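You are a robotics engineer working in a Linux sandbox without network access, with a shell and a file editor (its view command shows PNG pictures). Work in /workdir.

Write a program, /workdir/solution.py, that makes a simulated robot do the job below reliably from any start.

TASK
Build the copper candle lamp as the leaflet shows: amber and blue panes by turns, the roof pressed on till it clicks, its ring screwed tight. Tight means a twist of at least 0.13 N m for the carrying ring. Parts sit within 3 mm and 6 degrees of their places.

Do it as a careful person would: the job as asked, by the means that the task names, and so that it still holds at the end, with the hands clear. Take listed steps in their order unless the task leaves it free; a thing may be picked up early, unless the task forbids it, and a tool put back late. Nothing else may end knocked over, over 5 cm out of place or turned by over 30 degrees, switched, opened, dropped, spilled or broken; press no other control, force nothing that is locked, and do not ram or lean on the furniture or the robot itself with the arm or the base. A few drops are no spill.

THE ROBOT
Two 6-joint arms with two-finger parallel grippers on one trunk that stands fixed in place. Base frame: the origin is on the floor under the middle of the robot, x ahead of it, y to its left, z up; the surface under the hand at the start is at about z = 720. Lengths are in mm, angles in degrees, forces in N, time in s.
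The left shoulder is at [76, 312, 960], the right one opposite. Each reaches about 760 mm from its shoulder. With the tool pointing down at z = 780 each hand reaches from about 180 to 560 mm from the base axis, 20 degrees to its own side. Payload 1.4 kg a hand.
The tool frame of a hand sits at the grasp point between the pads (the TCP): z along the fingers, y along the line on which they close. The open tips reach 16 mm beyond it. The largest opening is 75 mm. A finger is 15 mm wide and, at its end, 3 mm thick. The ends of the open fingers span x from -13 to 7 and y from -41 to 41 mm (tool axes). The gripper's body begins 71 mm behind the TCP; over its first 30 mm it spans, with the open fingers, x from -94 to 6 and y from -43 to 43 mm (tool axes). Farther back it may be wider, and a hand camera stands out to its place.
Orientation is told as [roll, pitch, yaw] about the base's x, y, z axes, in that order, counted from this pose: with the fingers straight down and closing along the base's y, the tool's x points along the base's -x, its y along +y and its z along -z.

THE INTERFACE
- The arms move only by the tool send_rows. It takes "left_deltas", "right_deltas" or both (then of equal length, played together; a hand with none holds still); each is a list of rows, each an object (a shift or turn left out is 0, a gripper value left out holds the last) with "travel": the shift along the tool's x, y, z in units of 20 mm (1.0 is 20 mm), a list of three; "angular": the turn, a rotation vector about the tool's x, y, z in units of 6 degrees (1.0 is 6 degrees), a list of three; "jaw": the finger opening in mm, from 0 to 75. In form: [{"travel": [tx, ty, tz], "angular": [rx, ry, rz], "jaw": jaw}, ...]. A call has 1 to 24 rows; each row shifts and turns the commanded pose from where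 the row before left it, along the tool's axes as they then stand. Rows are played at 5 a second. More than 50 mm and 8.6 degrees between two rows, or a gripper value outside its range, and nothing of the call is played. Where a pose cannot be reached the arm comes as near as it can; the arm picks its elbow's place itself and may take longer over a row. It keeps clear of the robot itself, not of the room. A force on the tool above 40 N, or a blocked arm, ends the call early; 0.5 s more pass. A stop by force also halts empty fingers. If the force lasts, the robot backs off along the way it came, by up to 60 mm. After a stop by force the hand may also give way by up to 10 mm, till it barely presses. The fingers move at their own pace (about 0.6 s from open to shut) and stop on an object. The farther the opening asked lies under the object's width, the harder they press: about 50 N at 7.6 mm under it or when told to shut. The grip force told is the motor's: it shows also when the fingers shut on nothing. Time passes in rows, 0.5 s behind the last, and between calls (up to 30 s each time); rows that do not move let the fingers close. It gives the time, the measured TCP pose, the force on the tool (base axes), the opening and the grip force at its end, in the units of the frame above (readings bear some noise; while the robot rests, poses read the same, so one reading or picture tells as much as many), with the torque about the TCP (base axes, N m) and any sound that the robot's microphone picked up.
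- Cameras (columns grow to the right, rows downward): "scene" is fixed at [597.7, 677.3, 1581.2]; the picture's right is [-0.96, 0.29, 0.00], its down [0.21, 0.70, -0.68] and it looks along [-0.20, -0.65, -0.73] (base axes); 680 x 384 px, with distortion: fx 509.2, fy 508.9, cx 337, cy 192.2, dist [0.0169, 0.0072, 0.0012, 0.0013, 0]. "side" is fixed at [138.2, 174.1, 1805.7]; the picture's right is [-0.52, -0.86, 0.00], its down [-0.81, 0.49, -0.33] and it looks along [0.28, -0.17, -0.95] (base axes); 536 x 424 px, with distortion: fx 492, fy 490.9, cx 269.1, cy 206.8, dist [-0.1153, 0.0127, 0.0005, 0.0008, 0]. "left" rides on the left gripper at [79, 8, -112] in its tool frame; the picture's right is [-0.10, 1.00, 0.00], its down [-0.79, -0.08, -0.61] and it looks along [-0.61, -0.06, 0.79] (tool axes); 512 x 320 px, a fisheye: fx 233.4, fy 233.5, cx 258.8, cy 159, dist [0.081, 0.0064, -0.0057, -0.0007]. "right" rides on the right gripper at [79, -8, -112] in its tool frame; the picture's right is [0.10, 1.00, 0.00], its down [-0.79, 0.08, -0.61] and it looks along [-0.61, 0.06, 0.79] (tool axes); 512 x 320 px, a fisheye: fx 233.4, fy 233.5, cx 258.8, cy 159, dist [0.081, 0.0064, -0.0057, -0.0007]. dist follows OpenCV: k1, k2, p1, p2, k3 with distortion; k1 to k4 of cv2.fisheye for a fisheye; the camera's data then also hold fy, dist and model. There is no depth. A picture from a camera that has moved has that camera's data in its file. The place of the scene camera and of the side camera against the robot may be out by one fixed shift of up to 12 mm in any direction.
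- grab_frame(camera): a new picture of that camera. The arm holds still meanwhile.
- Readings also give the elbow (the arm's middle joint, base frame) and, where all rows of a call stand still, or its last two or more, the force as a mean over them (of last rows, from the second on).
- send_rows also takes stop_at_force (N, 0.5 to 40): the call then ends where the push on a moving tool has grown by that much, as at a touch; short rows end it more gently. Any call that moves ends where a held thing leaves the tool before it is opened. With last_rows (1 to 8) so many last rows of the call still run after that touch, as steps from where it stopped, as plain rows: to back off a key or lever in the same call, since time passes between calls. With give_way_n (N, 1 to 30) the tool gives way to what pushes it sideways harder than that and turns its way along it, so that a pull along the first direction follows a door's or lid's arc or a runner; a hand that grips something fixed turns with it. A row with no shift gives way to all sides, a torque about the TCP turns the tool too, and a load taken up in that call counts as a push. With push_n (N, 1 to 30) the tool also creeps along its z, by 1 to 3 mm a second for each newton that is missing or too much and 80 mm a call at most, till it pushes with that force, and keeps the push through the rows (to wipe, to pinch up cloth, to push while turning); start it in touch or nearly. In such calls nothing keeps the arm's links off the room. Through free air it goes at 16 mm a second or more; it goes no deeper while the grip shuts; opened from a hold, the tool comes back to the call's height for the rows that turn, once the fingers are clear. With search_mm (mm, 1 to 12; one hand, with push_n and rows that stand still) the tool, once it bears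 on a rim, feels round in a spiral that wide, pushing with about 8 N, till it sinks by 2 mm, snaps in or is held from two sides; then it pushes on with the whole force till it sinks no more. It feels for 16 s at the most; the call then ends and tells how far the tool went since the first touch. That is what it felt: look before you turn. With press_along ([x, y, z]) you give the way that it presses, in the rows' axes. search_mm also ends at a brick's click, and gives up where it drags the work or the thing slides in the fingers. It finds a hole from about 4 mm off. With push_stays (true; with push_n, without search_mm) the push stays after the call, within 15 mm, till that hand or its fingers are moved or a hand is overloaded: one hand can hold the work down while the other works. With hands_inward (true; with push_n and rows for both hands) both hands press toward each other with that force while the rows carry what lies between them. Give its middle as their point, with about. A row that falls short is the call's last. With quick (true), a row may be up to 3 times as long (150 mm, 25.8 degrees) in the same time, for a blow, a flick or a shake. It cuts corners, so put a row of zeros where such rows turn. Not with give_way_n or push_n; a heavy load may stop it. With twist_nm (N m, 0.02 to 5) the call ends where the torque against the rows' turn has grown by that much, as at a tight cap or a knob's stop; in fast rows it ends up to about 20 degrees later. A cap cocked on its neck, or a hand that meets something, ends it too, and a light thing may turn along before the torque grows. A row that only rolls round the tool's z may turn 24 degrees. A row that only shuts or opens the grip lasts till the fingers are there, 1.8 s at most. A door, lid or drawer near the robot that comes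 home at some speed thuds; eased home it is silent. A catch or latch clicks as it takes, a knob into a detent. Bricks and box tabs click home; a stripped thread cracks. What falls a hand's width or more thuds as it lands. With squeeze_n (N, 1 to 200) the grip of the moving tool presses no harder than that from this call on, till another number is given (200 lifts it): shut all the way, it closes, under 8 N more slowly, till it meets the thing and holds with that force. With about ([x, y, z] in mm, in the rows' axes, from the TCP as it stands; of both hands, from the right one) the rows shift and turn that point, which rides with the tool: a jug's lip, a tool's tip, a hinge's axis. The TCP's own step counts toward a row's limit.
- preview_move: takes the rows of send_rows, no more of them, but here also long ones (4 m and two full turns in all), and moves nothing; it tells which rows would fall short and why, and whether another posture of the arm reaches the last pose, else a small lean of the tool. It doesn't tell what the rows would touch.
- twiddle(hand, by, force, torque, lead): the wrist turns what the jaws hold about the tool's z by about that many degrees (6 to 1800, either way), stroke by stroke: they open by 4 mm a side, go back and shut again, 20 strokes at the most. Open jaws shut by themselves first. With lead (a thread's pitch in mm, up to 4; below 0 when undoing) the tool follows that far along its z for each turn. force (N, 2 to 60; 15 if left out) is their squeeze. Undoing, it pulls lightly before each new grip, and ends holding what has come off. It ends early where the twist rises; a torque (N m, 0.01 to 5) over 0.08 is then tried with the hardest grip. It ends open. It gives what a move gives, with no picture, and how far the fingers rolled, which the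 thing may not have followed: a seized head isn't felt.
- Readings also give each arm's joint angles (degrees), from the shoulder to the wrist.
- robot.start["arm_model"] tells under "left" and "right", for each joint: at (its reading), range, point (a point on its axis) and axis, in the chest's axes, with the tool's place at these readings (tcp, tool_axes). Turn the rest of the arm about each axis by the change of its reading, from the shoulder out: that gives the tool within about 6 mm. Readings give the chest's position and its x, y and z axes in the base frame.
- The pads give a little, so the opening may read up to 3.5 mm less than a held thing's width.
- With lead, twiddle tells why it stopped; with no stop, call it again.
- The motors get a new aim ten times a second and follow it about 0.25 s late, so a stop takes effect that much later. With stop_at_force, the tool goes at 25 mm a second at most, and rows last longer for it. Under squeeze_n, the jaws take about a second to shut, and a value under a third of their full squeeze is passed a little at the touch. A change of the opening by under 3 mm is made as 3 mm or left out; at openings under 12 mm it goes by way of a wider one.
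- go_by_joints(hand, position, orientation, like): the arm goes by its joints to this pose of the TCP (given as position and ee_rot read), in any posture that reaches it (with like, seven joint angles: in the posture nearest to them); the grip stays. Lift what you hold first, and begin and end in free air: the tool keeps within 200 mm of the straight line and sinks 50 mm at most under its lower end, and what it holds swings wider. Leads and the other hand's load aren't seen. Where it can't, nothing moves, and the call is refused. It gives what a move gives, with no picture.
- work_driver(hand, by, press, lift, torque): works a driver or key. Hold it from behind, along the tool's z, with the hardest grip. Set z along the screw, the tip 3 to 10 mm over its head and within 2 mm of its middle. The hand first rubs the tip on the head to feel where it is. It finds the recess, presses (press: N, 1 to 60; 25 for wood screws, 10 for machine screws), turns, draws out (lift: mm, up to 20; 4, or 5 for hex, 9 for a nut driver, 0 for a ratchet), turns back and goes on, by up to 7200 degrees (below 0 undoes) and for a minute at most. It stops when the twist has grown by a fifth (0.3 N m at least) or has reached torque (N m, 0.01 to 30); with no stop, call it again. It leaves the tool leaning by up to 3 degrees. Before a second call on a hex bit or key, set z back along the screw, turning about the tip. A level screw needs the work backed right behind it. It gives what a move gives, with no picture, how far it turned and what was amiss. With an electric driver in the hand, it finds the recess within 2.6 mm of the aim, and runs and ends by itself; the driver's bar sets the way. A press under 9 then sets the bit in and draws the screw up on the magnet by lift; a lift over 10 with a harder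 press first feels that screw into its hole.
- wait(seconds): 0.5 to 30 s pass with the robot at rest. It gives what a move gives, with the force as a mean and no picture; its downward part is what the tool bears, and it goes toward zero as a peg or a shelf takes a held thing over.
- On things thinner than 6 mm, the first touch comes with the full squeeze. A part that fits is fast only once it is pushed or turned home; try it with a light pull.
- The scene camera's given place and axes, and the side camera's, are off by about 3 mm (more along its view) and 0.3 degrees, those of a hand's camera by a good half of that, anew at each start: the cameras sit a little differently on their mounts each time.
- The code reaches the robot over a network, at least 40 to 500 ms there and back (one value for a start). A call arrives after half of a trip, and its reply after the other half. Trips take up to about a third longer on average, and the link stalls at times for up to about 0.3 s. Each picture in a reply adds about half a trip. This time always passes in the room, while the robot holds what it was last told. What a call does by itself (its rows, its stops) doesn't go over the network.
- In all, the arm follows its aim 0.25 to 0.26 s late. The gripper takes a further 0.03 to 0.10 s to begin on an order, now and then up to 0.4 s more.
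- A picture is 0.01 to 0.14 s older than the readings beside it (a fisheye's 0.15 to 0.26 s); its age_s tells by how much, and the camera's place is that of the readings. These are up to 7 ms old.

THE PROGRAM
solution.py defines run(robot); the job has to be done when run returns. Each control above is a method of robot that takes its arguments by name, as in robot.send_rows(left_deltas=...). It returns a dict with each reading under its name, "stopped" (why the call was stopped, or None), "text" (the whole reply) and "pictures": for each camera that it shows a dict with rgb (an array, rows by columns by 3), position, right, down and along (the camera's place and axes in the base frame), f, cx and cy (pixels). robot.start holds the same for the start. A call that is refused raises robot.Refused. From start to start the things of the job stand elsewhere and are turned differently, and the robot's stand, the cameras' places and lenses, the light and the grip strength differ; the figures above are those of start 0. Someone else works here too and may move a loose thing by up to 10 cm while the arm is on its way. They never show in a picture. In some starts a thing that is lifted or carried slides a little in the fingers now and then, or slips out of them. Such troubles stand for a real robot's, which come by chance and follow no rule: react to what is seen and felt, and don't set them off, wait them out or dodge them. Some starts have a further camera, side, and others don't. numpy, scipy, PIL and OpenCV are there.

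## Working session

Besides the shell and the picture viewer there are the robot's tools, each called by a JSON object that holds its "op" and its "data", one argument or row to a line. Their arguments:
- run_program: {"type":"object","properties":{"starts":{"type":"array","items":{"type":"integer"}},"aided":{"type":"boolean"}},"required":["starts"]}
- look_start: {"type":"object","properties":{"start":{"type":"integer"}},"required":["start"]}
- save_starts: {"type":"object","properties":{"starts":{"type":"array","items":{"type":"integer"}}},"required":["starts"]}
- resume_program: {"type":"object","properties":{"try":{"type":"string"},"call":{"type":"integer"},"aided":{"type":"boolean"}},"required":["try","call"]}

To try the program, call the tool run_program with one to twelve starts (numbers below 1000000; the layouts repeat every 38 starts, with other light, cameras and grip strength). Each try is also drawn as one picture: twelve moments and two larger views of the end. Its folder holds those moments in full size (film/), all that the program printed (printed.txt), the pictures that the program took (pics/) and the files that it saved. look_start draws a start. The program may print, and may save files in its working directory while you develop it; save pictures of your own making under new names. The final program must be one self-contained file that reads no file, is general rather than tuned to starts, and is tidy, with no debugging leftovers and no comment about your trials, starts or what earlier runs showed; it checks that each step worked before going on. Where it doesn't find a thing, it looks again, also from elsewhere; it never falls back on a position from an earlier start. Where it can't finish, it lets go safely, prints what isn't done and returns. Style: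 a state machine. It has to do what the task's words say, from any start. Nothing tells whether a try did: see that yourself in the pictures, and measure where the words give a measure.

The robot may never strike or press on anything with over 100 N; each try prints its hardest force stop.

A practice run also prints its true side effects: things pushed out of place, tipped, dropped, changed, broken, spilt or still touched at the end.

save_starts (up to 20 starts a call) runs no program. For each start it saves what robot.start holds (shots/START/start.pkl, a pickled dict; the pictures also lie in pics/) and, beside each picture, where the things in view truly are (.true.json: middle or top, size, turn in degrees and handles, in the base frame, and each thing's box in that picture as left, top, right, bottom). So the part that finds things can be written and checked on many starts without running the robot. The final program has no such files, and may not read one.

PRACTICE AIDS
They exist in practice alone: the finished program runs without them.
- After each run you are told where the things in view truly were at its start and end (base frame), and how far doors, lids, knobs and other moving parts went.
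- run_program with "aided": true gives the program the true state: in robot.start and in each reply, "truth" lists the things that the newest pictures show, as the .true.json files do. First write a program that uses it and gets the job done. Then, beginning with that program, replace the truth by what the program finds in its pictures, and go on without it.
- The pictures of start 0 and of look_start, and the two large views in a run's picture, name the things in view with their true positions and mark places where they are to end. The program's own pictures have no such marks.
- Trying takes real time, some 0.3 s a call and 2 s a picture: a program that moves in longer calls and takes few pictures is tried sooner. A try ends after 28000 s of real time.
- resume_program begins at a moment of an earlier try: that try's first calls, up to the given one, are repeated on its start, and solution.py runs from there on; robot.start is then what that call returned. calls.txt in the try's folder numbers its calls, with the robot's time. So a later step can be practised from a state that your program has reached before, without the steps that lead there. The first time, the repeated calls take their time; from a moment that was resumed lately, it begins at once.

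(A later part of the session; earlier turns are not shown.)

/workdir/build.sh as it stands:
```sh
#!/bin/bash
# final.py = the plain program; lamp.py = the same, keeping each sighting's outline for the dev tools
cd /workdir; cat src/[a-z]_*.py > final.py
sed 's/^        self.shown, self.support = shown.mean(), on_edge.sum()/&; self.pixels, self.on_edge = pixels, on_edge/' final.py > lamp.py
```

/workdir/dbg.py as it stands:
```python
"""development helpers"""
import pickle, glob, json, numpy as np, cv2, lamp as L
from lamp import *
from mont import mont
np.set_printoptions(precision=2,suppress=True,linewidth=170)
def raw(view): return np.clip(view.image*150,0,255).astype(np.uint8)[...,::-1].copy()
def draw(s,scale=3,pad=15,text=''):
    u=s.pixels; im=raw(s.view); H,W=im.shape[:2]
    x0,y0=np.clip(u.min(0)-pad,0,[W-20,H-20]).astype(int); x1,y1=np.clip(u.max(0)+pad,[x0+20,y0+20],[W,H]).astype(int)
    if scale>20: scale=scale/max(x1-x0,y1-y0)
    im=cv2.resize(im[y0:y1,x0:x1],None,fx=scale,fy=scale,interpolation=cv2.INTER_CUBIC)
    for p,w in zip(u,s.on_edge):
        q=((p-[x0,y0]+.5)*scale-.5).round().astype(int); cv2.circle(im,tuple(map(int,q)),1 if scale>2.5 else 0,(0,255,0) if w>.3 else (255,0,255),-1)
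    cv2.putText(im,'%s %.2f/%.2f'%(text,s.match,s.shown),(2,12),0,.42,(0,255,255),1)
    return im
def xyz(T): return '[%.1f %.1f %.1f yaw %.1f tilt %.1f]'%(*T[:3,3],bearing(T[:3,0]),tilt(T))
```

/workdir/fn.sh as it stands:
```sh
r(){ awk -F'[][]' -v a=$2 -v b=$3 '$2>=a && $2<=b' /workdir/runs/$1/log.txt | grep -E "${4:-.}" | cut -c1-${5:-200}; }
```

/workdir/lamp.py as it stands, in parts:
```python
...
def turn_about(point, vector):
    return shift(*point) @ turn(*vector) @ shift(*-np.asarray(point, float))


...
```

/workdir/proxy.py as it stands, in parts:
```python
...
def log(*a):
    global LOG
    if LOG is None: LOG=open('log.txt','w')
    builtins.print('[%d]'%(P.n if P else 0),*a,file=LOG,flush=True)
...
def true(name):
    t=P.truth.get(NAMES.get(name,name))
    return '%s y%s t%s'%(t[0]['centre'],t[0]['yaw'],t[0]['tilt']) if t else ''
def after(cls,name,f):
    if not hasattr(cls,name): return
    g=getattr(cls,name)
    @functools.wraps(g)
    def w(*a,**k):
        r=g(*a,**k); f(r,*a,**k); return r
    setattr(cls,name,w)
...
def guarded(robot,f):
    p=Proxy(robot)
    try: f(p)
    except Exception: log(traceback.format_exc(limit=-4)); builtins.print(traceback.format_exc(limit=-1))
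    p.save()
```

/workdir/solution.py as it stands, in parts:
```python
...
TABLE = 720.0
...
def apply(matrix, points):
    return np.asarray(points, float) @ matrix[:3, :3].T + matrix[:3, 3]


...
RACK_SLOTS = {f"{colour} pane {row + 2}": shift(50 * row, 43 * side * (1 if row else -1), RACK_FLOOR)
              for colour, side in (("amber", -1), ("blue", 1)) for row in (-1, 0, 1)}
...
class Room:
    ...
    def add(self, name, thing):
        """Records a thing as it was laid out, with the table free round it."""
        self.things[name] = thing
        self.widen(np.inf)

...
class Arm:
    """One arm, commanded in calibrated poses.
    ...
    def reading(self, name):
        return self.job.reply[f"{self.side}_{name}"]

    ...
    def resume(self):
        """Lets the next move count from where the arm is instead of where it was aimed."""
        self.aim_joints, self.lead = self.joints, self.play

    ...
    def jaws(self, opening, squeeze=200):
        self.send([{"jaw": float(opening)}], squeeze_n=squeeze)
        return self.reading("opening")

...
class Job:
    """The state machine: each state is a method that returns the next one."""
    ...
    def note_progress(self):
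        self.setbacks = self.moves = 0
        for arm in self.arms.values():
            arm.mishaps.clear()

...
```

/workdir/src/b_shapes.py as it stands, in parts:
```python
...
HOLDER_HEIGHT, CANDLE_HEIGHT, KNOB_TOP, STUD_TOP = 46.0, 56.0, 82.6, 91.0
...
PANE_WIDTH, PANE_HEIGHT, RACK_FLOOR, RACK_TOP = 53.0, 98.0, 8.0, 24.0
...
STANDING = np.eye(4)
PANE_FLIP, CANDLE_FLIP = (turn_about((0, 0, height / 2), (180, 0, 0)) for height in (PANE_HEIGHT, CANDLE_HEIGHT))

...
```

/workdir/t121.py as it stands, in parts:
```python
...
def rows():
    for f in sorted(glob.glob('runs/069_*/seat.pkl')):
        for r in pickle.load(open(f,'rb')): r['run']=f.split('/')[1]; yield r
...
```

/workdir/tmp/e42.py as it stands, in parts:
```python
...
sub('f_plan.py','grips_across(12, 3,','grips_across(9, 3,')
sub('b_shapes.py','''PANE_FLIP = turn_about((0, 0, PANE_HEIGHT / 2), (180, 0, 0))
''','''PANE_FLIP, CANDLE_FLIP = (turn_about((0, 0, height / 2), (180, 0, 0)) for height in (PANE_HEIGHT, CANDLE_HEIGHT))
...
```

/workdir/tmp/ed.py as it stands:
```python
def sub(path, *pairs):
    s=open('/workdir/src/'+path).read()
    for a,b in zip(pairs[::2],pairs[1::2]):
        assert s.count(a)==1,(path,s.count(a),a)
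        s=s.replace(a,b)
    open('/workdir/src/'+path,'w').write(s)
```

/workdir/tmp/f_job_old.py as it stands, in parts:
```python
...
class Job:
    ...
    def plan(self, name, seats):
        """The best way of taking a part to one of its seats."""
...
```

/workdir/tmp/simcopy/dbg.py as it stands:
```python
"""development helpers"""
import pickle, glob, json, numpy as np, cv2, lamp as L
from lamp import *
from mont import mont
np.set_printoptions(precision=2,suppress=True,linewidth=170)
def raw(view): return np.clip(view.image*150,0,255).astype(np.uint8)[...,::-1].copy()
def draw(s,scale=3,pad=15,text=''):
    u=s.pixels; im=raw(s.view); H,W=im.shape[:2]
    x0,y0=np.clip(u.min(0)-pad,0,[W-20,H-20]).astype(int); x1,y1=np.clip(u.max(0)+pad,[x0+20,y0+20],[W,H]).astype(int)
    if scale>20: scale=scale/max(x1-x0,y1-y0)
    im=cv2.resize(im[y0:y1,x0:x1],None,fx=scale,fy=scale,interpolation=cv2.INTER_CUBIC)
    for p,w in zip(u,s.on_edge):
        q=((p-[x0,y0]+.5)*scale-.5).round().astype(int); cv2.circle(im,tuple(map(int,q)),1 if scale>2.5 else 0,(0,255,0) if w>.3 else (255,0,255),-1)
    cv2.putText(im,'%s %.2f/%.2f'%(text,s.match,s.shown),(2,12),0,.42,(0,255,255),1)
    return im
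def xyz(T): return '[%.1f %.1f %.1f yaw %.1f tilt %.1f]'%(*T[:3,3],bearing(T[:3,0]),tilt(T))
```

```bash
cd /workdir && grep -n "CANDLE_FLIP\|PANE_FLIP" src/*.py && cd tmp && python - <<'E'
from ed import sub
sub('b_shapes.py', "PANE_FLIP, CANDLE_FLIP = (turn_about((0, 0, height / 2), (180, 0, 0)) for height in (PANE_HEIGHT, CANDLE_HEIGHT))",
"PANE_FLIP, CANDLE_FLIP = turn_about((0, 0, PANE_HEIGHT / 2), (180, 0, 0)), turn_about((0, 0, CANDLE_HEIGHT / 2), (0, 180, 0))")
E
cd /workdir && ./build.sh; cat dev_drop.py; cat sim4.py
```

```text
src/b_shapes.py:120:PANE_FLIP, CANDLE_FLIP = (turn_about((0, 0, height / 2), (180, 0, 0)) for height in (PANE_HEIGHT, CANDLE_HEIGHT))
src/e_scout.py:200:            where = self.out_of_rack(thing.shape, where @ PANE_FLIP if tilt(where) > 90 else where)
src/e_scout.py:219:            for k, end in enumerate((STANDING, CANDLE_FLIP)):
src/e_scout.py:225:            candle.pose = candle.pose @ CANDLE_FLIP
src/f_plan.py:171:        ends = (STANDING, PANE_FLIP) if name in RACK_SLOTS else (STANDING,)
src/g_work.py:88:        taker.hold(giver.held_name, where if where[:3, 2] @ taker.pose[:3, 2] < 0 else where @ PANE_FLIP)
"""development only: lets parts go early in a lift, to practise the recoveries"""
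import sys; sys.path.insert(0,'/workdir')
from proxy import *
PANES, OTHERS = 0.6, 0.25
def main(p):
    rng=np.random.default_rng(int(abs(p.start['left_position'][0])*10)+int(time.time())%1000); todo={}; done=set()
    hold=Arm.hold
    def dhold(arm,name,where):
        hold(arm,name,where); todo.clear()
        if name not in done and rng.random()<(PANES if 'pane' in name else OTHERS):
            todo['rows']=int(rng.integers(1,8) if 'pane' in name else rng.integers(3,9))
        done.add(name)
    Arm.hold=dhold
    send=Arm.send
    def dsend(arm,rows,headings=(),**o):
        if arm.held and todo and not o:
            k=todo['rows']
            if len(rows)>k:
                todo.clear(); rows=[dict(r) for r in rows[:k+2]]; rows[k]['jaw']=min(arm.reading('opening')+5,75)
                log('DROP',arm.held_name,k)
                send(arm,rows,headings[:len(rows)+1]); arm.resume(); arm.job.robot.wait(seconds=0.5); arm.jaws(max(arm.held_width-30,0),18)
                return None
            todo['rows']-=len(rows)
        return send(arm,rows,headings,**o)
    Arm.send=dsend
    after(Scout,'search',lambda r,s,name: log('FOUND',name,xyz(s.things[name].pose),'parent',s.things[name].parent is not None))
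    job=Job(p); job.run()
    builtins.print('drops',sum('DROP' in l for l in open('log.txt')),open('log.txt').read().split('\n')[-2][:80])
def run(robot): guarded(robot,main)
"""a round part toppled near its place and rolled until it meets something; only that part is played"""
import sys
src=open('/workdir/sim3.py').read().split('def displace')[0]; exec(src)
def topple(j,rng,name,n):
    front,wall,left,lf=bounds(n); th=j.things[name]
    d=solids_gauge([(t.pose,t.shape.solids) for k,t in j.things.items() if k!=name])
    rest=th.shape.rests[1][0]; dense=np.vstack([lathed(*[(r,z) for z in np.linspace(a,b,5)]) for r,a,b in ({'holder':[(19,0,7),(15,24,46)],'candle':[(11,0,56)]}[name])])
    def ok(T):
        pts=apply(T,dense); return d(pts).min()>0 and not ((pts[:,0]>lf[0]-105)&(abs(pts[:,1]-lf[1])<220)).any() and pts[:,1].min()>wall and pts[:,1].max()<left
    for _ in range(300):
        c=th.centre[:2]+rng.normal(0,25,2); yaw=rng.uniform(0,360); way=rng.choice([-1,1]); far=rng.uniform(20,110); T=None
        for s in np.arange(0,far,1.0):
            Q=shift(*c,TABLE)@turn(z=yaw)@shift(x=way*s)@shift(*-apply(rest,th.shape.centre)[:2])@rest
            if not ok(Q): break
            T=Q
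        if T is not None and apply(T,th.shape.centre)[0]>front+10: return T,d(apply(T,dense)).min()
def trial(n,S,name,seed):
    j=Up(io.BytesIO(S[name])).load(); rng=np.random.default_rng(seed*1000+n); T,near=topple(j,rng,name,n)
    j.things[name].pose=T; c=j.things[name].centre; out=[]; steps=[]
    Scout.search=lambda s,nm: None; L.print=lambda *a: out.append(' '.join(map(str,a))[9:50])
    state=j.choose; t=time.time()
    while state and j.left[0]==name and len(out)<2:
        if state.__name__ in('move_part','slide_frame','pick'): steps.append('%s:%s%.2f'%(state.__name__[:4],j.plan.arm.side[0],j.plan.rating))
        try: state=state()
        except Trouble as e: out.append(str(e)[:40]); j.trouble=e; state=j.recover
    print('ok  ' if j.left[0]!=name else 'FAIL',n,name,seed,c[:2].round(),'yaw %.0f near %.0f'%(bearing(T[:3,2]),near),*steps,out,'%.0fs'%(time.time()-t),flush=True)
if __name__=='__main__':
    k=int(sys.argv[1])
    for n in range(k,38,2):
        S=snaps(n)
        for name in sys.argv[2].split(','):
            for seed in range(int(sys.argv[3]),int(sys.argv[4])): trial(n,S,name,seed)
```

```bash
cd /workdir && cat > dev_drop2.py <<'E'
"""development only: lets the holder, candle, roof and ring go during the carry, to practise the recoveries; skips the panes"""
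import sys; sys.path.insert(0,'/workdir')
from proxy import *
def main(p):
    rng=np.random.default_rng(int(abs(p.start['left_position'][0])*10)+int(time.time())%1000); todo={}; done=set()
    hold=Arm.hold
    def dhold(arm,name,where):
        hold(arm,name,where); todo.clear()
        if name not in done: todo['rows']=int(rng.integers(4,15))
        done.add(name)
    Arm.hold=dhold
    send=Arm.send
    def dsend(arm,rows,headings=(),**o):
        if arm.held and todo and not o:
            k=todo['rows']
            if len(rows)>k:
                todo.clear(); rows=[dict(r) for r in rows[:k+2]]; rows[k]['jaw']=min(arm.reading('opening')+5,75)
                log('DROP',arm.held_name,k,'height %.0f'%(apply(arm.held.pose,arm.held.shape.hull)[:,2].min()-TABLE))
                send(arm,rows,headings[:len(rows)+1]); arm.resume(); arm.job.robot.wait(seconds=0.5); arm.jaws(max(arm.held_width-30,0),18)
                return None
            todo['rows']-=len(rows)
        return send(arm,rows,headings,**o)
    Arm.send=dsend
    pick=Job.pick
    def dpick(j):
        if j.plan.name in RACK_SLOTS:
            j.left=[n for n in j.left if n not in RACK_SLOTS]; j.note_progress(); return j.choose
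        return pick(j)
    Job.pick=dpick
    screw=Job.screw
    Job.screw=lambda j: j.withdraw
    after(Scout,'search',lambda r,s,name: log('FOUND',name,xyz(s.things[name].pose),'parent',s.things[name].parent is not None,true(name)))
    job=Job(p); job.run()
    builtins.print('drops',sum('DROP' in l for l in open('log.txt')),open('log.txt').read().split('\n')[-2][:80])
def run(robot): guarded(robot,main)
E
cp dev_drop2.py solution.py
```

```text
(no output)
```

{"op": "run_program", "data": {
  "starts": [0,3,5,8,12,17,22,26],
  "aided": true
}}

```text
start 0: the program ran to its end; ended at 828 s after 417 calls; force stops 0; side effects: tl candle on the floor; picture: runs/086_start0/film.png
truly, at the start (base frame, mm): copper frame middle [460.0, -56.0, 780.0], turned -146.0 degrees; candle holder middle [440.0, -229.0, 743.0], turned 93.0 degrees; short candle middle [370.0, 97.0, 750.0], turned 65.0 degrees; amber pane middle [509.0, 236.0, 777.0], turned -113.0 degrees; blue pane middle [474.0, 157.0, 777.0], turned -113.0 degrees; amber pane middle [520.0, 137.0, 777.0], turned -113.0 degrees; blue pane middle [554.0, 216.0, 777.0], turned -113.0 degrees; amber pane middle [600.0, 196.0, 777.0], turned -113.0 degrees; blue pane middle [566.0, 117.0, 777.0], turned -113.0 degrees; copper roof middle [572.0, -253.0, 765.0], turned -90.0 degrees; carrying ring middle [460.0, -386.0, 728.0], turned 161.0 degrees; button peg middle [440.0, 440.0, 748.0], turned 180.0 degrees; button peg middle [490.0, 440.0, 748.0], turned 180.0 degrees; cedar rail middle [545.0, 440.0, 801.0], turned -90.0 degrees; drilled stile middle [390.0, 700.0, 738.0], turned -90.0 degrees; rail rack middle [525.0, 440.0, 733.0], turned -90.0 degrees
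truly, at the end (base frame, mm): copper frame middle [460.0, -56.0, 780.0], turned -146.0 degrees; candle holder middle [460.0, -56.0, 756.0], turned 58.0 degrees; short candle middle [249.0, 48.0, 11.0], turned 101.0 degrees; amber pane middle [509.0, 236.0, 777.0], turned -113.0 degrees; blue pane middle [474.0, 157.0, 777.0], turned -113.0 degrees; amber pane middle [520.0, 137.0, 777.0], turned -113.0 degrees; blue pane middle [554.0, 216.0, 777.0], turned -113.0 degrees; amber pane middle [600.0, 196.0, 777.0], turned -113.0 degrees; blue pane middle [566.0, 117.0, 777.0], turned -113.0 degrees; copper roof middle [572.0, -253.0, 765.0], turned -90.0 degrees; carrying ring middle [460.0, -386.0, 728.0], turned 161.0 degrees; button peg middle [440.0, 440.0, 748.0], turned 180.0 degrees; button peg middle [490.0, 440.0, 748.0], turned 180.0 degrees; cedar rail middle [545.0, 440.0, 801.0], turned -90.0 degrees; rail rack middle [525.0, 440.0, 733.0], turned -90.0 degrees; cedar rail middle [605.0, 440.0, 801.0], turned -90.0 degrees
drops 2 [417] Not done: the candle is not put in; the amber pane 1 is not put in; the am

start 3: the program ran to its end; ended at 582 s after 369 calls; force stops 0; side effects: none; picture: runs/086_start3/film.png
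truly, at the start (base frame, mm): copper frame middle [487.0, -27.0, 780.0], turned 95.0 degrees; candle holder middle [360.0, 5.0, 743.0], turned 163.0 degrees; short candle middle [313.0, 132.0, 750.0], turned -118.0 degrees; amber pane middle [433.0, 306.0, 777.0], turned -124.0 degrees; blue pane middle [384.0, 235.0, 777.0], turned -124.0 degrees; amber pane middle [426.0, 207.0, 777.0], turned -124.0 degrees; blue pane middle [474.0, 278.0, 777.0], turned -124.0 degrees; amber pane middle [515.0, 250.0, 777.0], turned -124.0 degrees; blue pane middle [467.0, 179.0, 777.0], turned -124.0 degrees; copper roof middle [564.0, -235.0, 765.0], turned -97.0 degrees; carrying ring middle [388.0, -170.0, 728.0], turned 51.0 degrees; button peg middle [390.0, 490.0, 748.0], turned 180.0 degrees; button peg middle [440.0, 490.0, 748.0], turned 180.0 degrees; cedar rail middle [495.0, 490.0, 801.0], turned -90.0 degrees; rail rack middle [475.0, 490.0, 733.0], turned -90.0 degrees; cedar rail middle [555.0, 490.0, 801.0], turned -90.0 degrees
truly, at the end (base frame, mm): copper frame middle [395.0, 53.0, 780.0], turned 114.0 degrees; candle holder middle [394.0, 53.0, 756.0], turned -168.0 degrees; short candle middle [405.0, 25.0, 770.0], turned -36.0 degrees; amber pane middle [433.0, 306.0, 777.0], turned -124.0 degrees; blue pane middle [384.0, 235.0, 777.0], turned -124.0 degrees; amber pane middle [426.0, 207.0, 777.0], turned -124.0 degrees; blue pane middle [474.0, 278.0, 777.0], turned -124.0 degrees; amber pane middle [515.0, 250.0, 777.0], turned -124.0 degrees; blue pane middle [467.0, 179.0, 777.0], turned -124.0 degrees; copper roof middle [395.0, 53.0, 877.0], turned -126.0 degrees; carrying ring middle [395.0, 53.0, 943.0], turned -105.0 degrees; button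 peg middle [390.0, 490.0, 748.0], turned 180.0 degrees; cedar rail middle [495.0, 490.0, 801.0], turned -90.0 degrees; button peg middle [440.0, 490.0, 748.0], turned 180.0 degrees; pane rack middle [450.0, 242.0, 732.0], turned -124.0 degrees; cedar rail middle [555.0, 490.0, 801.0], turned -90.0 degrees
drops 4 [369] Not done: the ring is not screwed tight

start 5: the program ran to its end; ended at 723 s after 398 calls; force stops 0; side effects: none; picture: runs/086_start5/film.png
truly, at the start (base frame, mm): copper frame middle [484.0, -56.0, 780.0], turned -86.0 degrees; candle holder middle [333.0, -8.0, 743.0], turned -89.0 degrees; short candle middle [318.0, 129.0, 750.0], turned -118.0 degrees; amber pane middle [394.0, 196.0, 777.0], turned -77.0 degrees; blue pane middle [414.0, 112.0, 777.0], turned -77.0 degrees; amber pane middle [462.0, 123.0, 777.0], turned -77.0 degrees; blue pane middle [443.0, 207.0, 777.0], turned -77.0 degrees; amber pane middle [491.0, 219.0, 777.0], turned -77.0 degrees; blue pane middle [511.0, 135.0, 777.0], turned -77.0 degrees; copper roof middle [522.0, -271.0, 765.0], turned -89.0 degrees; carrying ring middle [367.0, -236.0, 728.0], turned -38.0 degrees; pane rack middle [452.0, 165.0, 732.0], turned -77.0 degrees; button peg middle [390.0, 440.0, 748.0], turned 180.0 degrees; button peg middle [440.0, 440.0, 748.0], turned 180.0 degrees; cedar rail middle [495.0, 440.0, 801.0], turned -90.0 degrees; candle lamp leaflet middle [711.0, -61.0, 853.0], turned -89.0 degrees
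truly, at the end (base frame, mm): copper frame middle [332.0, -3.0, 780.0], turned -78.0 degrees; candle holder middle [332.0, -3.0, 756.0], turned -55.0 degrees; short candle middle [332.0, -3.0, 791.0], turned -53.0 degrees; amber pane middle [394.0, 196.0, 777.0], turned -77.0 degrees; blue pane middle [414.0, 112.0, 777.0], turned -77.0 degrees; amber pane middle [462.0, 123.0, 777.0], turned -77.0 degrees; blue pane middle [443.0, 207.0, 777.0], turned -77.0 degrees; amber pane middle [491.0, 219.0, 777.0], turned -77.0 degrees; blue pane middle [511.0, 135.0, 777.0], turned -77.0 degrees; copper roof middle [332.0, -3.0, 877.0], turned -18.0 degrees; carrying ring middle [332.0, -3.0, 943.0], turned 73.0 degrees; button peg middle [390.0, 440.0, 748.0], turned 180.0 degrees; cedar rail middle [495.0, 440.0, 801.0], turned -90.0 degrees; button peg middle [440.0, 440.0, 748.0], turned 180.0 degrees; rail rack middle [475.0, 440.0, 733.0], turned -90.0 degrees; cedar rail middle [555.0, 440.0, 801.0], turned -90.0 degrees
drops 4 [398] Not done: the ring is not screwed tight

start 8: the program ran to its end; ended at 747 s after 391 calls; force stops 0; side effects: tl cup on the floor; picture: runs/086_start8/film.png
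truly, at the start (base frame, mm): copper frame middle [547.0, 30.0, 780.0], turned -3.0 degrees; candle holder middle [389.0, 34.0, 743.0], turned -109.0 degrees; short candle middle [395.0, 136.0, 750.0], turned 139.0 degrees; amber pane middle [500.0, 271.0, 777.0], turned -91.0 degrees; blue pane middle [498.0, 185.0, 777.0], turned -91.0 degrees; amber pane middle [548.0, 185.0, 777.0], turned -91.0 degrees; blue pane middle [550.0, 271.0, 777.0], turned -91.0 degrees; amber pane middle [600.0, 270.0, 777.0], turned -91.0 degrees; blue pane middle [598.0, 184.0, 777.0], turned -91.0 degrees; copper roof middle [611.0, -257.0, 765.0], turned -96.0 degrees; carrying ring middle [424.0, -71.0, 728.0], turned 96.0 degrees; button peg middle [490.0, 490.0, 748.0], turned 180.0 degrees; drilled stile middle [440.0, 750.0, 738.0], turned -90.0 degrees; button peg middle [540.0, 490.0, 748.0], turned 180.0 degrees; plain stile middle [515.0, 750.0, 738.0], turned -90.0 degrees; cedar rail middle [595.0, 490.0, 801.0], turned -90.0 degrees
truly, at the end (base frame, mm): copper frame middle [468.0, 48.0, 780.0], turned -1.0 degrees; candle holder middle [542.0, -41.0, 17.0], turned -128.0 degrees; short candle middle [395.0, 136.0, 750.0], turned 139.0 degrees; amber pane middle [500.0, 271.0, 777.0], turned -91.0 degrees; blue pane middle [498.0, 185.0, 777.0], turned -91.0 degrees; amber pane middle [548.0, 185.0, 777.0], turned -91.0 degrees; blue pane middle [550.0, 271.0, 777.0], turned -91.0 degrees; amber pane middle [600.0, 270.0, 777.0], turned -91.0 degrees; blue pane middle [598.0, 184.0, 777.0], turned -91.0 degrees; copper roof middle [611.0, -257.0, 765.0], turned -96.0 degrees; carrying ring middle [424.0, -71.0, 728.0], turned 96.0 degrees; button peg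 middle [490.0, 490.0, 748.0], turned 180.0 degrees; button peg middle [540.0, 490.0, 748.0], turned 180.0 degrees; cedar rail middle [595.0, 490.0, 801.0], turned -90.0 degrees; pane rack middle [549.0, 228.0, 732.0], turned -91.0 degrees; rail rack middle [575.0, 490.0, 733.0], turned -90.0 degrees
drops 1 [391] Not done: the holder is not put in; the candle is not put in; the amber pa

start 12: the program ran to its end; ended at 664 s after 348 calls; force stops 0; side effects: none; picture: runs/086_start12/film.png
truly, at the start (base frame, mm): copper frame middle [364.0, 62.0, 780.0], turned 24.0 degrees; candle holder middle [247.0, 263.0, 743.0], turned 94.0 degrees; short candle middle [216.0, 70.0, 750.0], turned 133.0 degrees; amber pane middle [335.0, 329.0, 777.0], turned -91.0 degrees; blue pane middle [334.0, 243.0, 777.0], turned -91.0 degrees; amber pane middle [384.0, 242.0, 777.0], turned -91.0 degrees; blue pane middle [385.0, 328.0, 777.0], turned -91.0 degrees; amber pane middle [435.0, 328.0, 777.0], turned -91.0 degrees; blue pane middle [434.0, 242.0, 777.0], turned -91.0 degrees; copper roof middle [451.0, -133.0, 765.0], turned 177.0 degrees; carrying ring middle [349.0, -257.0, 728.0], turned -149.0 degrees; pane rack middle [384.0, 285.0, 732.0], turned -91.0 degrees; cedar rail middle [445.0, 540.0, 801.0], turned -90.0 degrees; button peg middle [340.0, 540.0, 748.0], turned 180.0 degrees; button peg middle [390.0, 540.0, 748.0], turned 180.0 degrees; cedar rail middle [505.0, 540.0, 801.0], turned -90.0 degrees
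truly, at the end (base frame, mm): copper frame middle [362.0, 63.0, 780.0], turned 22.0 degrees; candle holder middle [362.0, 63.0, 756.0], turned 68.0 degrees; short candle middle [362.0, 64.0, 791.0], turned 154.0 degrees; amber pane middle [335.0, 329.0, 777.0], turned -91.0 degrees; blue pane middle [334.0, 243.0, 777.0], turned -91.0 degrees; amber pane middle [384.0, 242.0, 777.0], turned -91.0 degrees; blue pane middle [385.0, 328.0, 777.0], turned -91.0 degrees; amber pane middle [435.0, 328.0, 777.0], turned -91.0 degrees; blue pane middle [434.0, 242.0, 777.0], turned -91.0 degrees; copper roof middle [362.0, 63.0, 877.0], turned -158.0 degrees; carrying ring middle [362.0, 63.0, 943.0], turned -98.0 degrees; cedar rail middle [445.0, 540.0, 801.0], turned -90.0 degrees; pane rack middle [384.0, 285.0, 732.0], turned -91.0 degrees; button peg middle [340.0, 540.0, 748.0], turned 180.0 degrees; button peg middle [390.0, 540.0, 748.0], turned 180.0 degrees; cedar rail middle [505.0, 540.0, 801.0], turned -90.0 degrees
drops 4 [348] Not done: the ring is not screwed tight

start 17: the program ran to its end; ended at 618 s after 373 calls; force stops 0; side effects: none; picture: runs/086_start17/film.png
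truly, at the start (base frame, mm): copper frame middle [500.0, -23.0, 780.0], turned 113.0 degrees; candle holder middle [641.0, -59.0, 743.0], turned -74.0 degrees; short candle middle [473.0, 148.0, 750.0], turned 14.0 degrees; amber pane middle [463.0, 320.0, 777.0], turned -76.0 degrees; blue pane middle [484.0, 237.0, 777.0], turned -76.0 degrees; amber pane middle [532.0, 249.0, 777.0], turned -76.0 degrees; blue pane middle [511.0, 332.0, 777.0], turned -76.0 degrees; amber pane middle [560.0, 345.0, 777.0], turned -76.0 degrees; blue pane middle [581.0, 261.0, 777.0], turned -76.0 degrees; copper roof middle [527.0, -311.0, 765.0], turned 86.0 degrees; carrying ring middle [432.0, -184.0, 728.0], turned 82.0 degrees; button peg middle [490.0, 540.0, 748.0], turned 180.0 degrees; button peg middle [540.0, 540.0, 748.0], turned 180.0 degrees; cedar rail middle [595.0, 540.0, 801.0], turned -90.0 degrees
truly, at the end (base frame, mm): copper frame middle [430.0, -25.0, 780.0], turned 106.0 degrees; candle holder middle [429.0, -26.0, 756.0], turned -119.0 degrees; short candle middle [429.0, -26.0, 791.0], turned -43.0 degrees; amber pane middle [463.0, 320.0, 777.0], turned -76.0 degrees; blue pane middle [484.0, 237.0, 777.0], turned -76.0 degrees; amber pane middle [532.0, 249.0, 777.0], turned -76.0 degrees; blue pane middle [511.0, 332.0, 777.0], turned -76.0 degrees; amber pane middle [560.0, 345.0, 777.0], turned -76.0 degrees; blue pane middle [581.0, 261.0, 777.0], turned -76.0 degrees; copper roof middle [430.0, -25.0, 877.0], turned 106.0 degrees; carrying ring middle [430.0, -25.0, 943.0], turned 80.0 degrees; button peg middle [490.0, 540.0, 748.0], turned 180.0 degrees; pane rack middle [522.0, 291.0, 732.0], turned -76.0 degrees; button peg middle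 [540.0, 540.0, 748.0], turned 180.0 degrees; cedar rail middle [595.0, 540.0, 801.0], turned -90.0 degrees; rail rack middle [575.0, 540.0, 733.0], turned -90.0 degrees
drops 4 [373] Not done: the ring is not screwed tight

start 22: the program ran to its end; ended at 626 s after 399 calls; force stops 0; side effects: none; picture: runs/086_start22/film.png
truly, at the start (base frame, mm): copper frame middle [484.0, -9.0, 780.0], turned 63.0 degrees; candle holder middle [397.0, -363.0, 743.0], turned -129.0 degrees; short candle middle [344.0, 102.0, 750.0], turned -116.0 degrees; amber pane middle [445.0, 253.0, 777.0], turned -90.0 degrees; blue pane middle [444.0, 167.0, 777.0], turned -90.0 degrees; amber pane middle [494.0, 167.0, 777.0], turned -90.0 degrees; blue pane middle [495.0, 253.0, 777.0], turned -90.0 degrees; amber pane middle [545.0, 253.0, 777.0], turned -90.0 degrees; blue pane middle [544.0, 167.0, 777.0], turned -90.0 degrees; copper roof middle [501.0, -210.0, 765.0], turned -89.0 degrees; carrying ring middle [317.0, -238.0, 728.0], turned 142.0 degrees; button peg middle [390.0, 490.0, 748.0], turned 180.0 degrees; button peg middle [440.0, 490.0, 748.0], turned 180.0 degrees; cedar rail middle [495.0, 490.0, 801.0], turned -90.0 degrees; rail rack middle [475.0, 490.0, 733.0], turned -90.0 degrees; cedar rail middle [555.0, 490.0, 801.0], turned -90.0 degrees
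truly, at the end (base frame, mm): copper frame middle [366.0, 41.0, 780.0], turned 46.0 degrees; candle holder middle [366.0, 41.0, 756.0], turned 2.0 degrees; short candle middle [366.0, 41.0, 791.0], turned 179.0 degrees; amber pane middle [445.0, 253.0, 777.0], turned -90.0 degrees; blue pane middle [444.0, 167.0, 777.0], turned -90.0 degrees; amber pane middle [494.0, 167.0, 777.0], turned -90.0 degrees; blue pane middle [495.0, 253.0, 777.0], turned -90.0 degrees; amber pane middle [545.0, 253.0, 777.0], turned -90.0 degrees; blue pane middle [544.0, 167.0, 777.0], turned -90.0 degrees; copper roof middle [366.0, 41.0, 877.0], turned -74.0 degrees; carrying ring middle [366.0, 41.0, 943.0], turned 76.0 degrees; button peg middle [390.0, 490.0, 748.0], turned 180.0 degrees; cedar rail middle [495.0, 490.0, 801.0], turned -90.0 degrees; button peg middle [440.0, 490.0, 748.0], turned 180.0 degrees; rail rack middle [475.0, 490.0, 733.0], turned -90.0 degrees; cedar rail middle [555.0, 490.0, 801.0], turned -90.0 degrees
drops 4 [399] Not done: the ring is not screwed tight

start 26: the program ran to its end; ended at 771 s after 488 calls; force stops 0; side effects: none; picture: runs/086_start26/film.png
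truly, at the start (base frame, mm): copper frame middle [506.0, 14.0, 780.0], turned -84.0 degrees; candle holder middle [321.0, -2.0, 743.0], turned -9.0 degrees; short candle middle [320.0, 118.0, 750.0], turned -141.0 degrees; amber pane middle [462.0, 277.0, 777.0], turned -109.0 degrees; blue pane middle [433.0, 196.0, 777.0], turned -109.0 degrees; amber pane middle [481.0, 179.0, 777.0], turned -109.0 degrees; blue pane middle [509.0, 260.0, 777.0], turned -109.0 degrees; amber pane middle [556.0, 244.0, 777.0], turned -109.0 degrees; blue pane middle [528.0, 163.0, 777.0], turned -109.0 degrees; copper roof middle [477.0, -313.0, 765.0], turned 157.0 degrees; carrying ring middle [484.0, -126.0, 728.0], turned 177.0 degrees; button peg middle [390.0, 490.0, 748.0], turned 180.0 degrees; drilled stile middle [340.0, 750.0, 738.0], turned -90.0 degrees; button peg middle [440.0, 490.0, 748.0], turned 180.0 degrees; cedar rail middle [495.0, 490.0, 801.0], turned -90.0 degrees; plain stile middle [415.0, 750.0, 738.0], turned -90.0 degrees
truly, at the end (base frame, mm): copper frame middle [363.0, 66.0, 780.0], turned -64.0 degrees; candle holder middle [363.0, 67.0, 756.0], turned -82.0 degrees; short candle middle [362.0, 66.0, 791.0], turned 17.0 degrees; amber pane middle [462.0, 277.0, 777.0], turned -109.0 degrees; blue pane middle [433.0, 196.0, 777.0], turned -109.0 degrees; amber pane middle [481.0, 179.0, 777.0], turned -109.0 degrees; blue pane middle [509.0, 260.0, 777.0], turned -109.0 degrees; amber pane middle [556.0, 244.0, 777.0], turned -109.0 degrees; blue pane middle [528.0, 163.0, 777.0], turned -109.0 degrees; copper roof middle [363.0, 66.0, 877.0], turned -124.0 degrees; carrying ring middle [363.0, 66.0, 943.0], turned 87.0 degrees; button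 peg middle [390.0, 490.0, 748.0], turned 180.0 degrees; button peg middle [440.0, 490.0, 748.0], turned 180.0 degrees; cedar rail middle [495.0, 490.0, 801.0], turned -90.0 degrees; rail rack middle [475.0, 490.0, 733.0], turned -90.0 degrees; cedar rail middle [555.0, 490.0, 801.0], turned -90.0 degrees
drops 3 [488] Not done: the ring is not screwed tight
```

```bash
cd /workdir && cp tmp/final_082.py solution.py; . ./fn.sh; for s in 0 3 5 8 12 17 22 26; do echo == $s; r 086_start$s 0 999 'DROP|Setback|FOUND|STATE (move|hand|slide)' 150 | uniq -f1 | head -24; done
```

```text
== 0
[59] DROP holder 0 height 27
[62] Setback: the holder has slipped out of the fingers
[73] FOUND holder [466.0 -225.1 720.7 yaw 1.8 tilt 0.1] parent False [466.0, -228.0, 743.0] y99.0 t0
[113] DROP candle 7 height 29
[116] Setback: the candle has slipped out of the fingers
[167] Setback: the candle is nowhere to be seen
[381] FOUND candle [458.0 412.3 730.8 yaw -89.9 tilt 90.0] parent False [249.0, 48.0, 11.0] y101.0 t90
[381] STATE move_part ['candle'] candle left 0.03 meet=False spot=[381.5 26.7 730.8 yaw -129.9 tilt 90.0] t=713
[385] Setback: the candle is not where it was
[412] FOUND candle [410.9 429.7 731.2 yaw -179.6 tilt 90.0] parent False [249.0, 48.0, 11.0] y101.0 t90
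[413] Setback: the left arm finds no free way
== 3
[53] DROP holder 4 height 25
[56] Setback: the holder has slipped out of the fingers
[67] FOUND holder [373.8 7.9 720.6 yaw 3.9 tilt 0.1] parent False [377.0, -1.0, 743.0] y175.0 t0
[104] DROP candle 8 height 27
[107] Setback: the candle has slipped out of the fingers
[126] FOUND candle [365.0 75.2 733.9 yaw -88.8 tilt 89.9] parent False [341.0, 61.0, 731.0] y-91.0 t90
[137] STATE hand_over ['candle'] candle left 0.49 meet=True spot=None t=226
[177] STATE slide_frame ['amber pane 1'] frame right 0.40 meet=False spot=[388.0 72.0 720.0 yaw 55.2 tilt 0.0] t=276
[204] DROP roof 2 height 22
[207] Setback: the roof has slipped out of the fingers
[217] FOUND roof [560.5 -195.2 719.3 yaw 28.2 tilt 0.2] parent False [553.0, -216.0, 765.0] y-95.0 t0
[232] Setback: the roof has slipped out of the fingers
[243] FOUND roof [528.5 -147.5 720.0 yaw 19.3 tilt 0.1] parent False [524.0, -166.0, 765.0] y-103.0 t0
[305] STATE hand_over ['ring'] ring right 0.65 meet=True spot=None t=473
[306] DROP ring 0 height 27
[309] Setback: the ring has slipped out of the fingers
[319] FOUND ring [373.8 -142.6 733.4 yaw 53.1 tilt 102.5] parent False [388.0, -171.0, 728.0] y52.0 t102
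[331] STATE hand_over ['ring'] ring right 0.51 meet=True spot=None t=509
== 5
[55] DROP holder 4 height 27
[58] Setback: the holder has slipped out of the fingers
[69] FOUND holder [342.4 -70.7 738.7 yaw -29.9 tilt 96.0] parent False [333.0, -91.0, 737.0] y-21.0 t96
[81] STATE hand_over ['holder'] holder left 0.36 meet=True spot=None t=152
[94] Setback: the holder can't be put in as it is held
[111] FOUND holder [296.6 -156.7 720.0 yaw 2.9 tilt 0.1] parent False [299.0, -156.0, 743.0] y-3.0 t0
[151] DROP candle 5 height 26
[154] Setback: the candle has slipped out of the fingers
[174] FOUND candle [350.0 69.3 734.4 yaw -45.9 tilt 90.0] parent False [333.0, 49.0, 731.0] y131.0 t90
[174] STATE move_part ['candle'] candle left 0.59 meet=False spot=[335.1 284.9 734.4 yaw -45.9 tilt 90.0] t=314
[203] STATE hand_over ['candle'] candle left 0.60 meet=True spot=None t=379
[234] STATE slide_frame ['amber pane 1'] frame right 0.40 meet=False spot=[327.0 0.0 720.0 yaw 41.7 tilt 0.0] t=430
[257] DROP roof 4 height 20
[260] Setback: the roof has slipped out of the fingers
[271] FOUND roof [502.5 -222.9 719.1 yaw 54.2 tilt 0.1] parent False [504.0, -222.0, 765.0] y-66.0 t0
[322] STATE hand_over ['ring'] ring right 0.69 meet=True spot=None t=584
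[323] DROP ring 9 height 24
[326] Setback: the ring has slipped out of the fingers
[337] FOUND ring [448.5 -185.2 732.6 yaw -61.0 tilt 102.5] parent False [430.0, -197.0, 728.0] y116.0 t102
[347] STATE hand_over ['ring'] ring right 0.65 meet=True spot=None t=628
[388] Setback: the ring is not where it was
[394] FOUND ring [330.0 -2.0 918.3 yaw -106.7 tilt 0.2] parent True [332.0, -3.0, 943.0] y73.0 t0
== 8
[43] STATE slide_frame ['holder'] frame right 0.47 meet=False spot=[517.0 40.0 720.0 yaw 0.4 tilt 0.0] t=66
[72] DROP holder 0 height 28
[75] Setback: the holder has slipped out of the fingers
[127] Setback: the holder is nowhere to be seen
== 12
[56] DROP holder 2 height 29
[59] Setback: the holder has slipped out of the fingers
[70] FOUND holder [252.3 226.2 719.8 yaw -5.4 tilt 0.0] parent False [261.0, 227.0, 743.0] y101.0 t0
[100] STATE move_part ['candle'] candle right 0.18 meet=False spot=[279.9 -117.7 720.4 yaw -0.3 tilt 0.1] t=172
[113] DROP candle 1 height 27
[116] Setback: the candle has slipped out of the fingers
[127] FOUND candle [217.6 59.7 721.7 yaw 4.4 tilt 0.5] parent False [226.0, 60.0, 750.0] y133.0 t0
[127] STATE move_part ['candle'] candle left 0.22 meet=False spot=[479.8 102.4 721.7 yaw 4.4 tilt 0.5] t=227
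[180] DROP roof 2 height 22
[183] Setback: the roof has slipped out of the fingers
[194] FOUND roof [432.5 -127.5 719.6 yaw 0.9 tilt 0.2] parent False [444.0, -123.0, 765.0] y-179.0 t0
[237] STATE move_part ['ring'] ring right 0.17 meet=False spot=[392.5 -178.0 733.1 yaw -148.5 tilt 102.5] t=429
[248] DROP ring 0 height 21
[251] Setback: the ring has slipped out of the fingers
[261] FOUND ring [346.1 -276.5 733.0 yaw -146.4 tilt 102.5] parent False [345.0, -252.0, 728.0] y-148.0 t102
[261] STATE move_part ['ring'] ring right 0.10 meet=False spot=[461.9 -108.1 733.0 yaw -66.4 tilt 102.5] t=487
[285] STATE hand_over ['ring'] ring right 0.67 meet=True spot=None t=547
== 17
[43] STATE move_part ['holder'] holder right 0.47 meet=False spot=[391.0 66.5 719.4 yaw 7.2 tilt 0.0] t=72
[56] DROP holder 9 height 22
[59] Setback: the holder has slipped out of the fingers
[69] FOUND holder [612.3 -71.5 718.8 yaw 1.7 tilt 0.1] parent False [615.0, -70.0, 743.0] y-87.0 t0
[69] STATE move_part ['holder'] holder right 0.46 meet=False spot=[391.0 66.4 718.8 yaw 1.7 tilt 0.1] t=123
[125] DROP candle 6 height 32
[128] Setback: the candle has slipped out of the fingers
[148] FOUND candle [520.1 96.9 731.4 yaw 124.4 tilt 90.0] parent False [544.0, 116.0, 731.0] y-55.0 t90
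[148] Setback: no hand can put the candle in
[167] FOUND candle [566.8 129.0 732.4 yaw -55.6 tilt 89.9] parent False [544.0, 116.0, 731.0] y-55.0 t90
[167] STATE slide_frame ['candle'] frame right 0.24 meet=False spot=[423.0 -24.0 720.0 yaw 48.2 tilt 0.0] t=293
[198] STATE hand_over ['candle'] candle left 0.25 meet=True spot=None t=349
[238] DROP roof 3 height 20
[241] Setback: the roof has slipped out of the fingers
[252] FOUND roof [523.4 -288.2 718.9 yaw 24.3 tilt 0.2] parent False [525.0, -282.0, 765.0] y84.0 t0
[309] STATE hand_over ['ring'] ring right 0.67 meet=True spot=None t=514
[310] DROP ring 1 height 25
[313] Setback: the ring has slipped out of the fingers
[323] FOUND ring [424.1 -178.6 733.4 yaw 82.6 tilt 102.5] parent False [450.0, -179.0, 728.0] y84.0 t102
[333] STATE hand_over ['ring'] ring right 0.46 meet=True spot=None t=550
== 22
[56] DROP holder 8 height 25
[59] Setback: the holder has slipped out of the fingers
[70] FOUND holder [439.2 -303.4 738.4 yaw -25.2 tilt 96.0] parent False [417.0, -330.0, 737.0] y50.0 t96
[80] STATE hand_over ['holder'] holder right 0.37 meet=True spot=None t=129
[140] DROP candle 4 height 27
[143] Setback: the candle has slipped out of the fingers
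[162] FOUND candle [364.1 80.5 733.8 yaw -6.9 tilt 90.0] parent False [363.0, 40.0, 731.0] y172.0 t90
[174] STATE hand_over ['candle'] candle right 0.49 meet=True spot=None t=265
[204] STATE slide_frame ['amber pane 1'] frame left 0.40 meet=False spot=[370.0 48.0 720.0 yaw -9.1 tilt 0.0] t=312
[234] DROP roof 10 height 20
[237] Setback: the roof has slipped out of the fingers
[248] FOUND roof [451.2 -57.5 721.2 yaw 52.4 tilt 0.1] parent False [448.0, -69.0, 771.0] y-70.0 t5
[314] STATE hand_over ['ring'] ring right 0.67 meet=True spot=None t=491
[315] DROP ring 3 height 27
[318] Setback: the ring has slipped out of the fingers
[329] FOUND ring [346.9 -217.4 734.2 yaw 156.0 tilt 102.4] parent False [349.0, -204.0, 728.0] y152.0 t102
[339] STATE hand_over ['ring'] ring right 0.65 meet=True spot=None t=528
== 26
[57] DROP holder 0 height 28
[60] Setback: the holder has slipped out of the fingers
[71] FOUND holder [334.4 -7.5 720.5 yaw 4.2 tilt 0.1] parent False [323.0, 1.0, 743.0] y-10.0 t0
[112] DROP candle 4 height 29
[115] Setback: the candle has slipped out of the fingers
[134] FOUND candle [359.5 80.7 734.4 yaw -27.8 tilt 90.0] parent False [335.0, 65.0, 731.0] y155.0 t90
[146] STATE hand_over ['candle'] candle right 0.52 meet=True spot=None t=224
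[179] STATE slide_frame ['amber pane 1'] frame right 0.39 meet=False spot=[374.0 56.0 720.0 yaw 52.2 tilt 0.0] t=274
[207] DROP roof 2 height 19
[210] Setback: the roof has slipped out of the fingers
[221] FOUND roof [466.0 -328.4 719.0 yaw 36.2 tilt 0.2] parent False [473.0, -303.0, 765.0] y159.0 t0
[278] Setback: the ring has slipped out of the fingers
[288] FOUND ring [482.3 -174.6 733.1 yaw 174.6 tilt 102.5] parent False [483.0, -128.0, 728.0] y178.0 t102
[299] Setback: the ring has slipped out of the fingers
[310] FOUND ring [484.4 -175.9 734.2 yaw 177.2 tilt 102.4] parent False [483.0, -129.0, 728.0] y179.0 t102
[313] Setback: the ring is not where it was
[324] FOUND ring [483.1 -175.4 732.9 yaw 177.2 tilt 102.5] parent False [483.0, -129.0, 728.0] y179.0 t102
[338] STATE hand_over ['ring'] ring right 0.36 meet=True spot=None t=530
[385] Setback: the ring is not where it was
[435] FOUND ring [500.8 -148.9 733.3 yaw -160.2 tilt 102.5] parent False [486.0, -107.0, 728.0] y-158.0 t102
[451] STATE hand_over ['ring'] ring right 0.60 meet=True spot=None t=708
```

```bash
cd /workdir && . ./fn.sh; r 086_start3 126 178 'STATE|see|rel|press|jaws|Setback' 170
```

```text
[126]   see candle 0.94/1.00 [309.0 74.0 734.0 yaw 91.2 tilt 90.1] [341.0, 61.0, 731.0] y-91.0 t90
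[126] STATE choose ['candle'] candle right 0.76 meet=False spot=None t=206
[126] STATE pick ['candle'] candle left 0.49 meet=True spot=None t=206
[128]   jaws left 42 -> 42.0 N 0.1
[130]   see candle 0.90/1.00 [363.3 70.2 731.8 yaw -88.8 tilt 89.9] [341.0, 61.0, 731.0] y-91.0 t90
[132]   see candle 0.80/1.00 [362.4 69.6 732.5 yaw -88.6 tilt 90.0] [341.0, 61.0, 731.0] y-91.0 t90
[134]   see candle 0.75/0.99 [361.7 68.5 730.9 yaw -89.1 tilt 89.8] [341.0, 61.0, 731.0] y-91.0 t90
[135]   jaws left 0 -> 20.8 N 29.7
[137]   see held candle 0.69/0.69 ('grip', array([17.2, -0.8,  7.2]), 'tilt 89.6') 
[137] STATE hand_over ['candle'] candle left 0.49 meet=True spot=None t=226
[138]   jaws right 42 -> 42.0 N 0.0
[141]   see held candle 0.77/0.63 ('grip', array([19. , -0.5, 12. ]), 'tilt 67.0') 
[143]   see held candle 0.79/0.52 ('grip', array([18.5, -1. , 12.3]), 'tilt 66.9') 
[145]   see held candle 0.78/0.29 ('grip', array([18. , -1.4, 12.2]), 'tilt 67.1') 
[147]   jaws right 0 -> 21.0 N 28.5
[148]   jaws left 35 -> 34.9 N 0.0
[150]   see held candle 0.84/0.54 ('grip', array([-0.9, 13.5, 14.2]), 'tilt 66.9') 
[150] STATE put_in ['candle'] candle left 0.49 meet=True spot=None t=246
[153]   see frame 0.88/0.67 [485.8 -10.6 720.2 yaw 37.1 tilt 0.2] [487.0, -27.0, 780.0] y95.0 t0
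[153]   rel [3.7 3.6 133.4 yaw -25.2 tilt 0.7] F [-0.7, -1.1, 0.3] lag [ 0.   1.6 -0.1] true [ 0. -9.] z126.0 t3 ft0
[155]   see frame 0.88/0.65 [485.7 -10.2 720.9 yaw 37.1 tilt 0.2] [487.0, -27.0, 780.0] y95.0 t0
[155]   rel [0.5 2.5 131.4 yaw -25.0 tilt 0.5] F [3.2, 2.1, 0.7] lag [-0.4  0.9 -2.4] true [ -1. -14.] z125.0 t4 ft0
[157]   see frame 0.85/0.65 [485.8 -9.8 719.7 yaw 37.0 tilt 0.1] [487.0, -27.0, 780.0] y95.0 t0
[157]   rel [-1.0 2.8 80.1 yaw -25.1 tilt 0.5] F [-0.1, 0.1, 1.4] lag [-1.3 -0.3  0.2] true [ -1. -17.] z73.0 t4 ft0
[159]   see frame 0.86/0.67 [486.2 -9.4 720.2 yaw 37.0 tilt 0.1] [487.0, -27.0, 780.0] y95.0 t0
[159]   rel [0.1 3.1 77.8 yaw -25.4 tilt 0.3] F [2.2, 1.6, -0.1] lag [-1.4 -0.9 -2.3] true [  0. -19.] z71.0 t3 ft0
[161]   see frame 0.86/0.67 [486.0 -9.3 720.5 yaw 37.0 tilt 0.0] [487.0, -27.0, 780.0] y95.0 t0
[161]   rel [1.6 0.9 79.2 yaw -25.3 tilt 0.2] F [2.0, 1.8, -0.8] lag [-0.3 -0.6 -2.9] true [  3. -21.] z72.0 t3 ft0
[163]   see frame 0.89/0.66 [485.9 -9.5 719.1 yaw 36.9 tilt 0.2] [487.0, -27.0, 780.0] y95.0 t0
[163]   rel [-0.2 1.1 65.6 yaw -25.3 tilt 0.2] F [-2.4, -1.0, 2.5] lag [-0.6 -0.3  1.3] true [  1. -23.] z58.0 t3 ft0
[165]   see frame 0.88/0.67 [485.9 -9.6 719.2 yaw 36.9 tilt 0.2] [487.0, -27.0, 780.0] y95.0 t0
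[165]   rel [0.4 2.1 65.6 yaw -25.2 tilt 0.2] F [-3.2, -1.6, 2.9] lag [-1.   0.   1.3] true [  2. -23.] z58.0 t3 ft0
[167]   see frame 0.88/0.65 [485.7 -9.8 719.2 yaw 36.9 tilt 0.2] [487.0, -27.0, 780.0] y95.0 t0
[167]   rel [1.2 1.8 65.4 yaw -25.3 tilt 0.3] F [1.8, 1.4, 4.7] lag [-1.   0.5  1. ] true [  2. -24.] z58.0 t3 ft0
[169]   see frame 0.86/0.67 [485.5 -9.9 718.9 yaw 36.9 tilt 0.3] [487.0, -27.0, 780.0] y95.0 t0
[169]   rel [1.6 1.1 65.5 yaw -25.1 tilt 0.3] F [-4.6, -2.6, 0.0] lag [-0.5  0.1  0.8] true [  3. -26.] z58.0 t3 ft0
[171]   see frame 0.84/0.61 [486.1 -9.8 719.6 yaw 36.9 tilt 0.1] [487.0, -27.0, 780.0] y95.0 t0
[171]   rel [1.5 2.7 64.3 yaw -25.2 tilt 0.1] F [1.0, 0.2, 0.4] lag [-0.4  0.7  0.3] true [  2. -26.] z57.0 t3 ft0
[173]   see frame 0.85/0.60 [486.1 -9.7 719.9 yaw 36.9 tilt 0.1] [487.0, -27.0, 780.0] y95.0 t0
[173]   rel [0.6 2.2 63.3 yaw -25.3 tilt 0.2] F [1.2, 1.2, -0.5] lag [-0.9  0.9 -0.8] true [  3. -28.] z56.0 t3 ft0
[174]   press (6,) {'rows': 10} [-0.3, 0.1, 1.8] None []
[175]   see frame 0.88/0.55 [485.9 -9.3 718.8 yaw 36.9 tilt 0.1] [487.0, -27.0, 780.0] y95.0 t0
[175]   rel [-0.0 2.5 35.7 yaw -25.3 tilt 0.1] F [-0.3, 0.1, 1.8] lag [0. 0. 0.] true [  2. -28.] z28.0 t3 ft0
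[176]   jaws right 31 -> 30.9 N 0.1
[177] STATE choose ['amber pane 1'] candle left 0.49 meet=True spot=None t=276
[177] STATE slide_frame ['amber pane 1'] frame right 0.40 meet=False spot=[388.0 72.0 720.0 yaw 55.2 tilt 0.0] t=276
[178]   jaws right 38 -> 37.8 N 0.1
```

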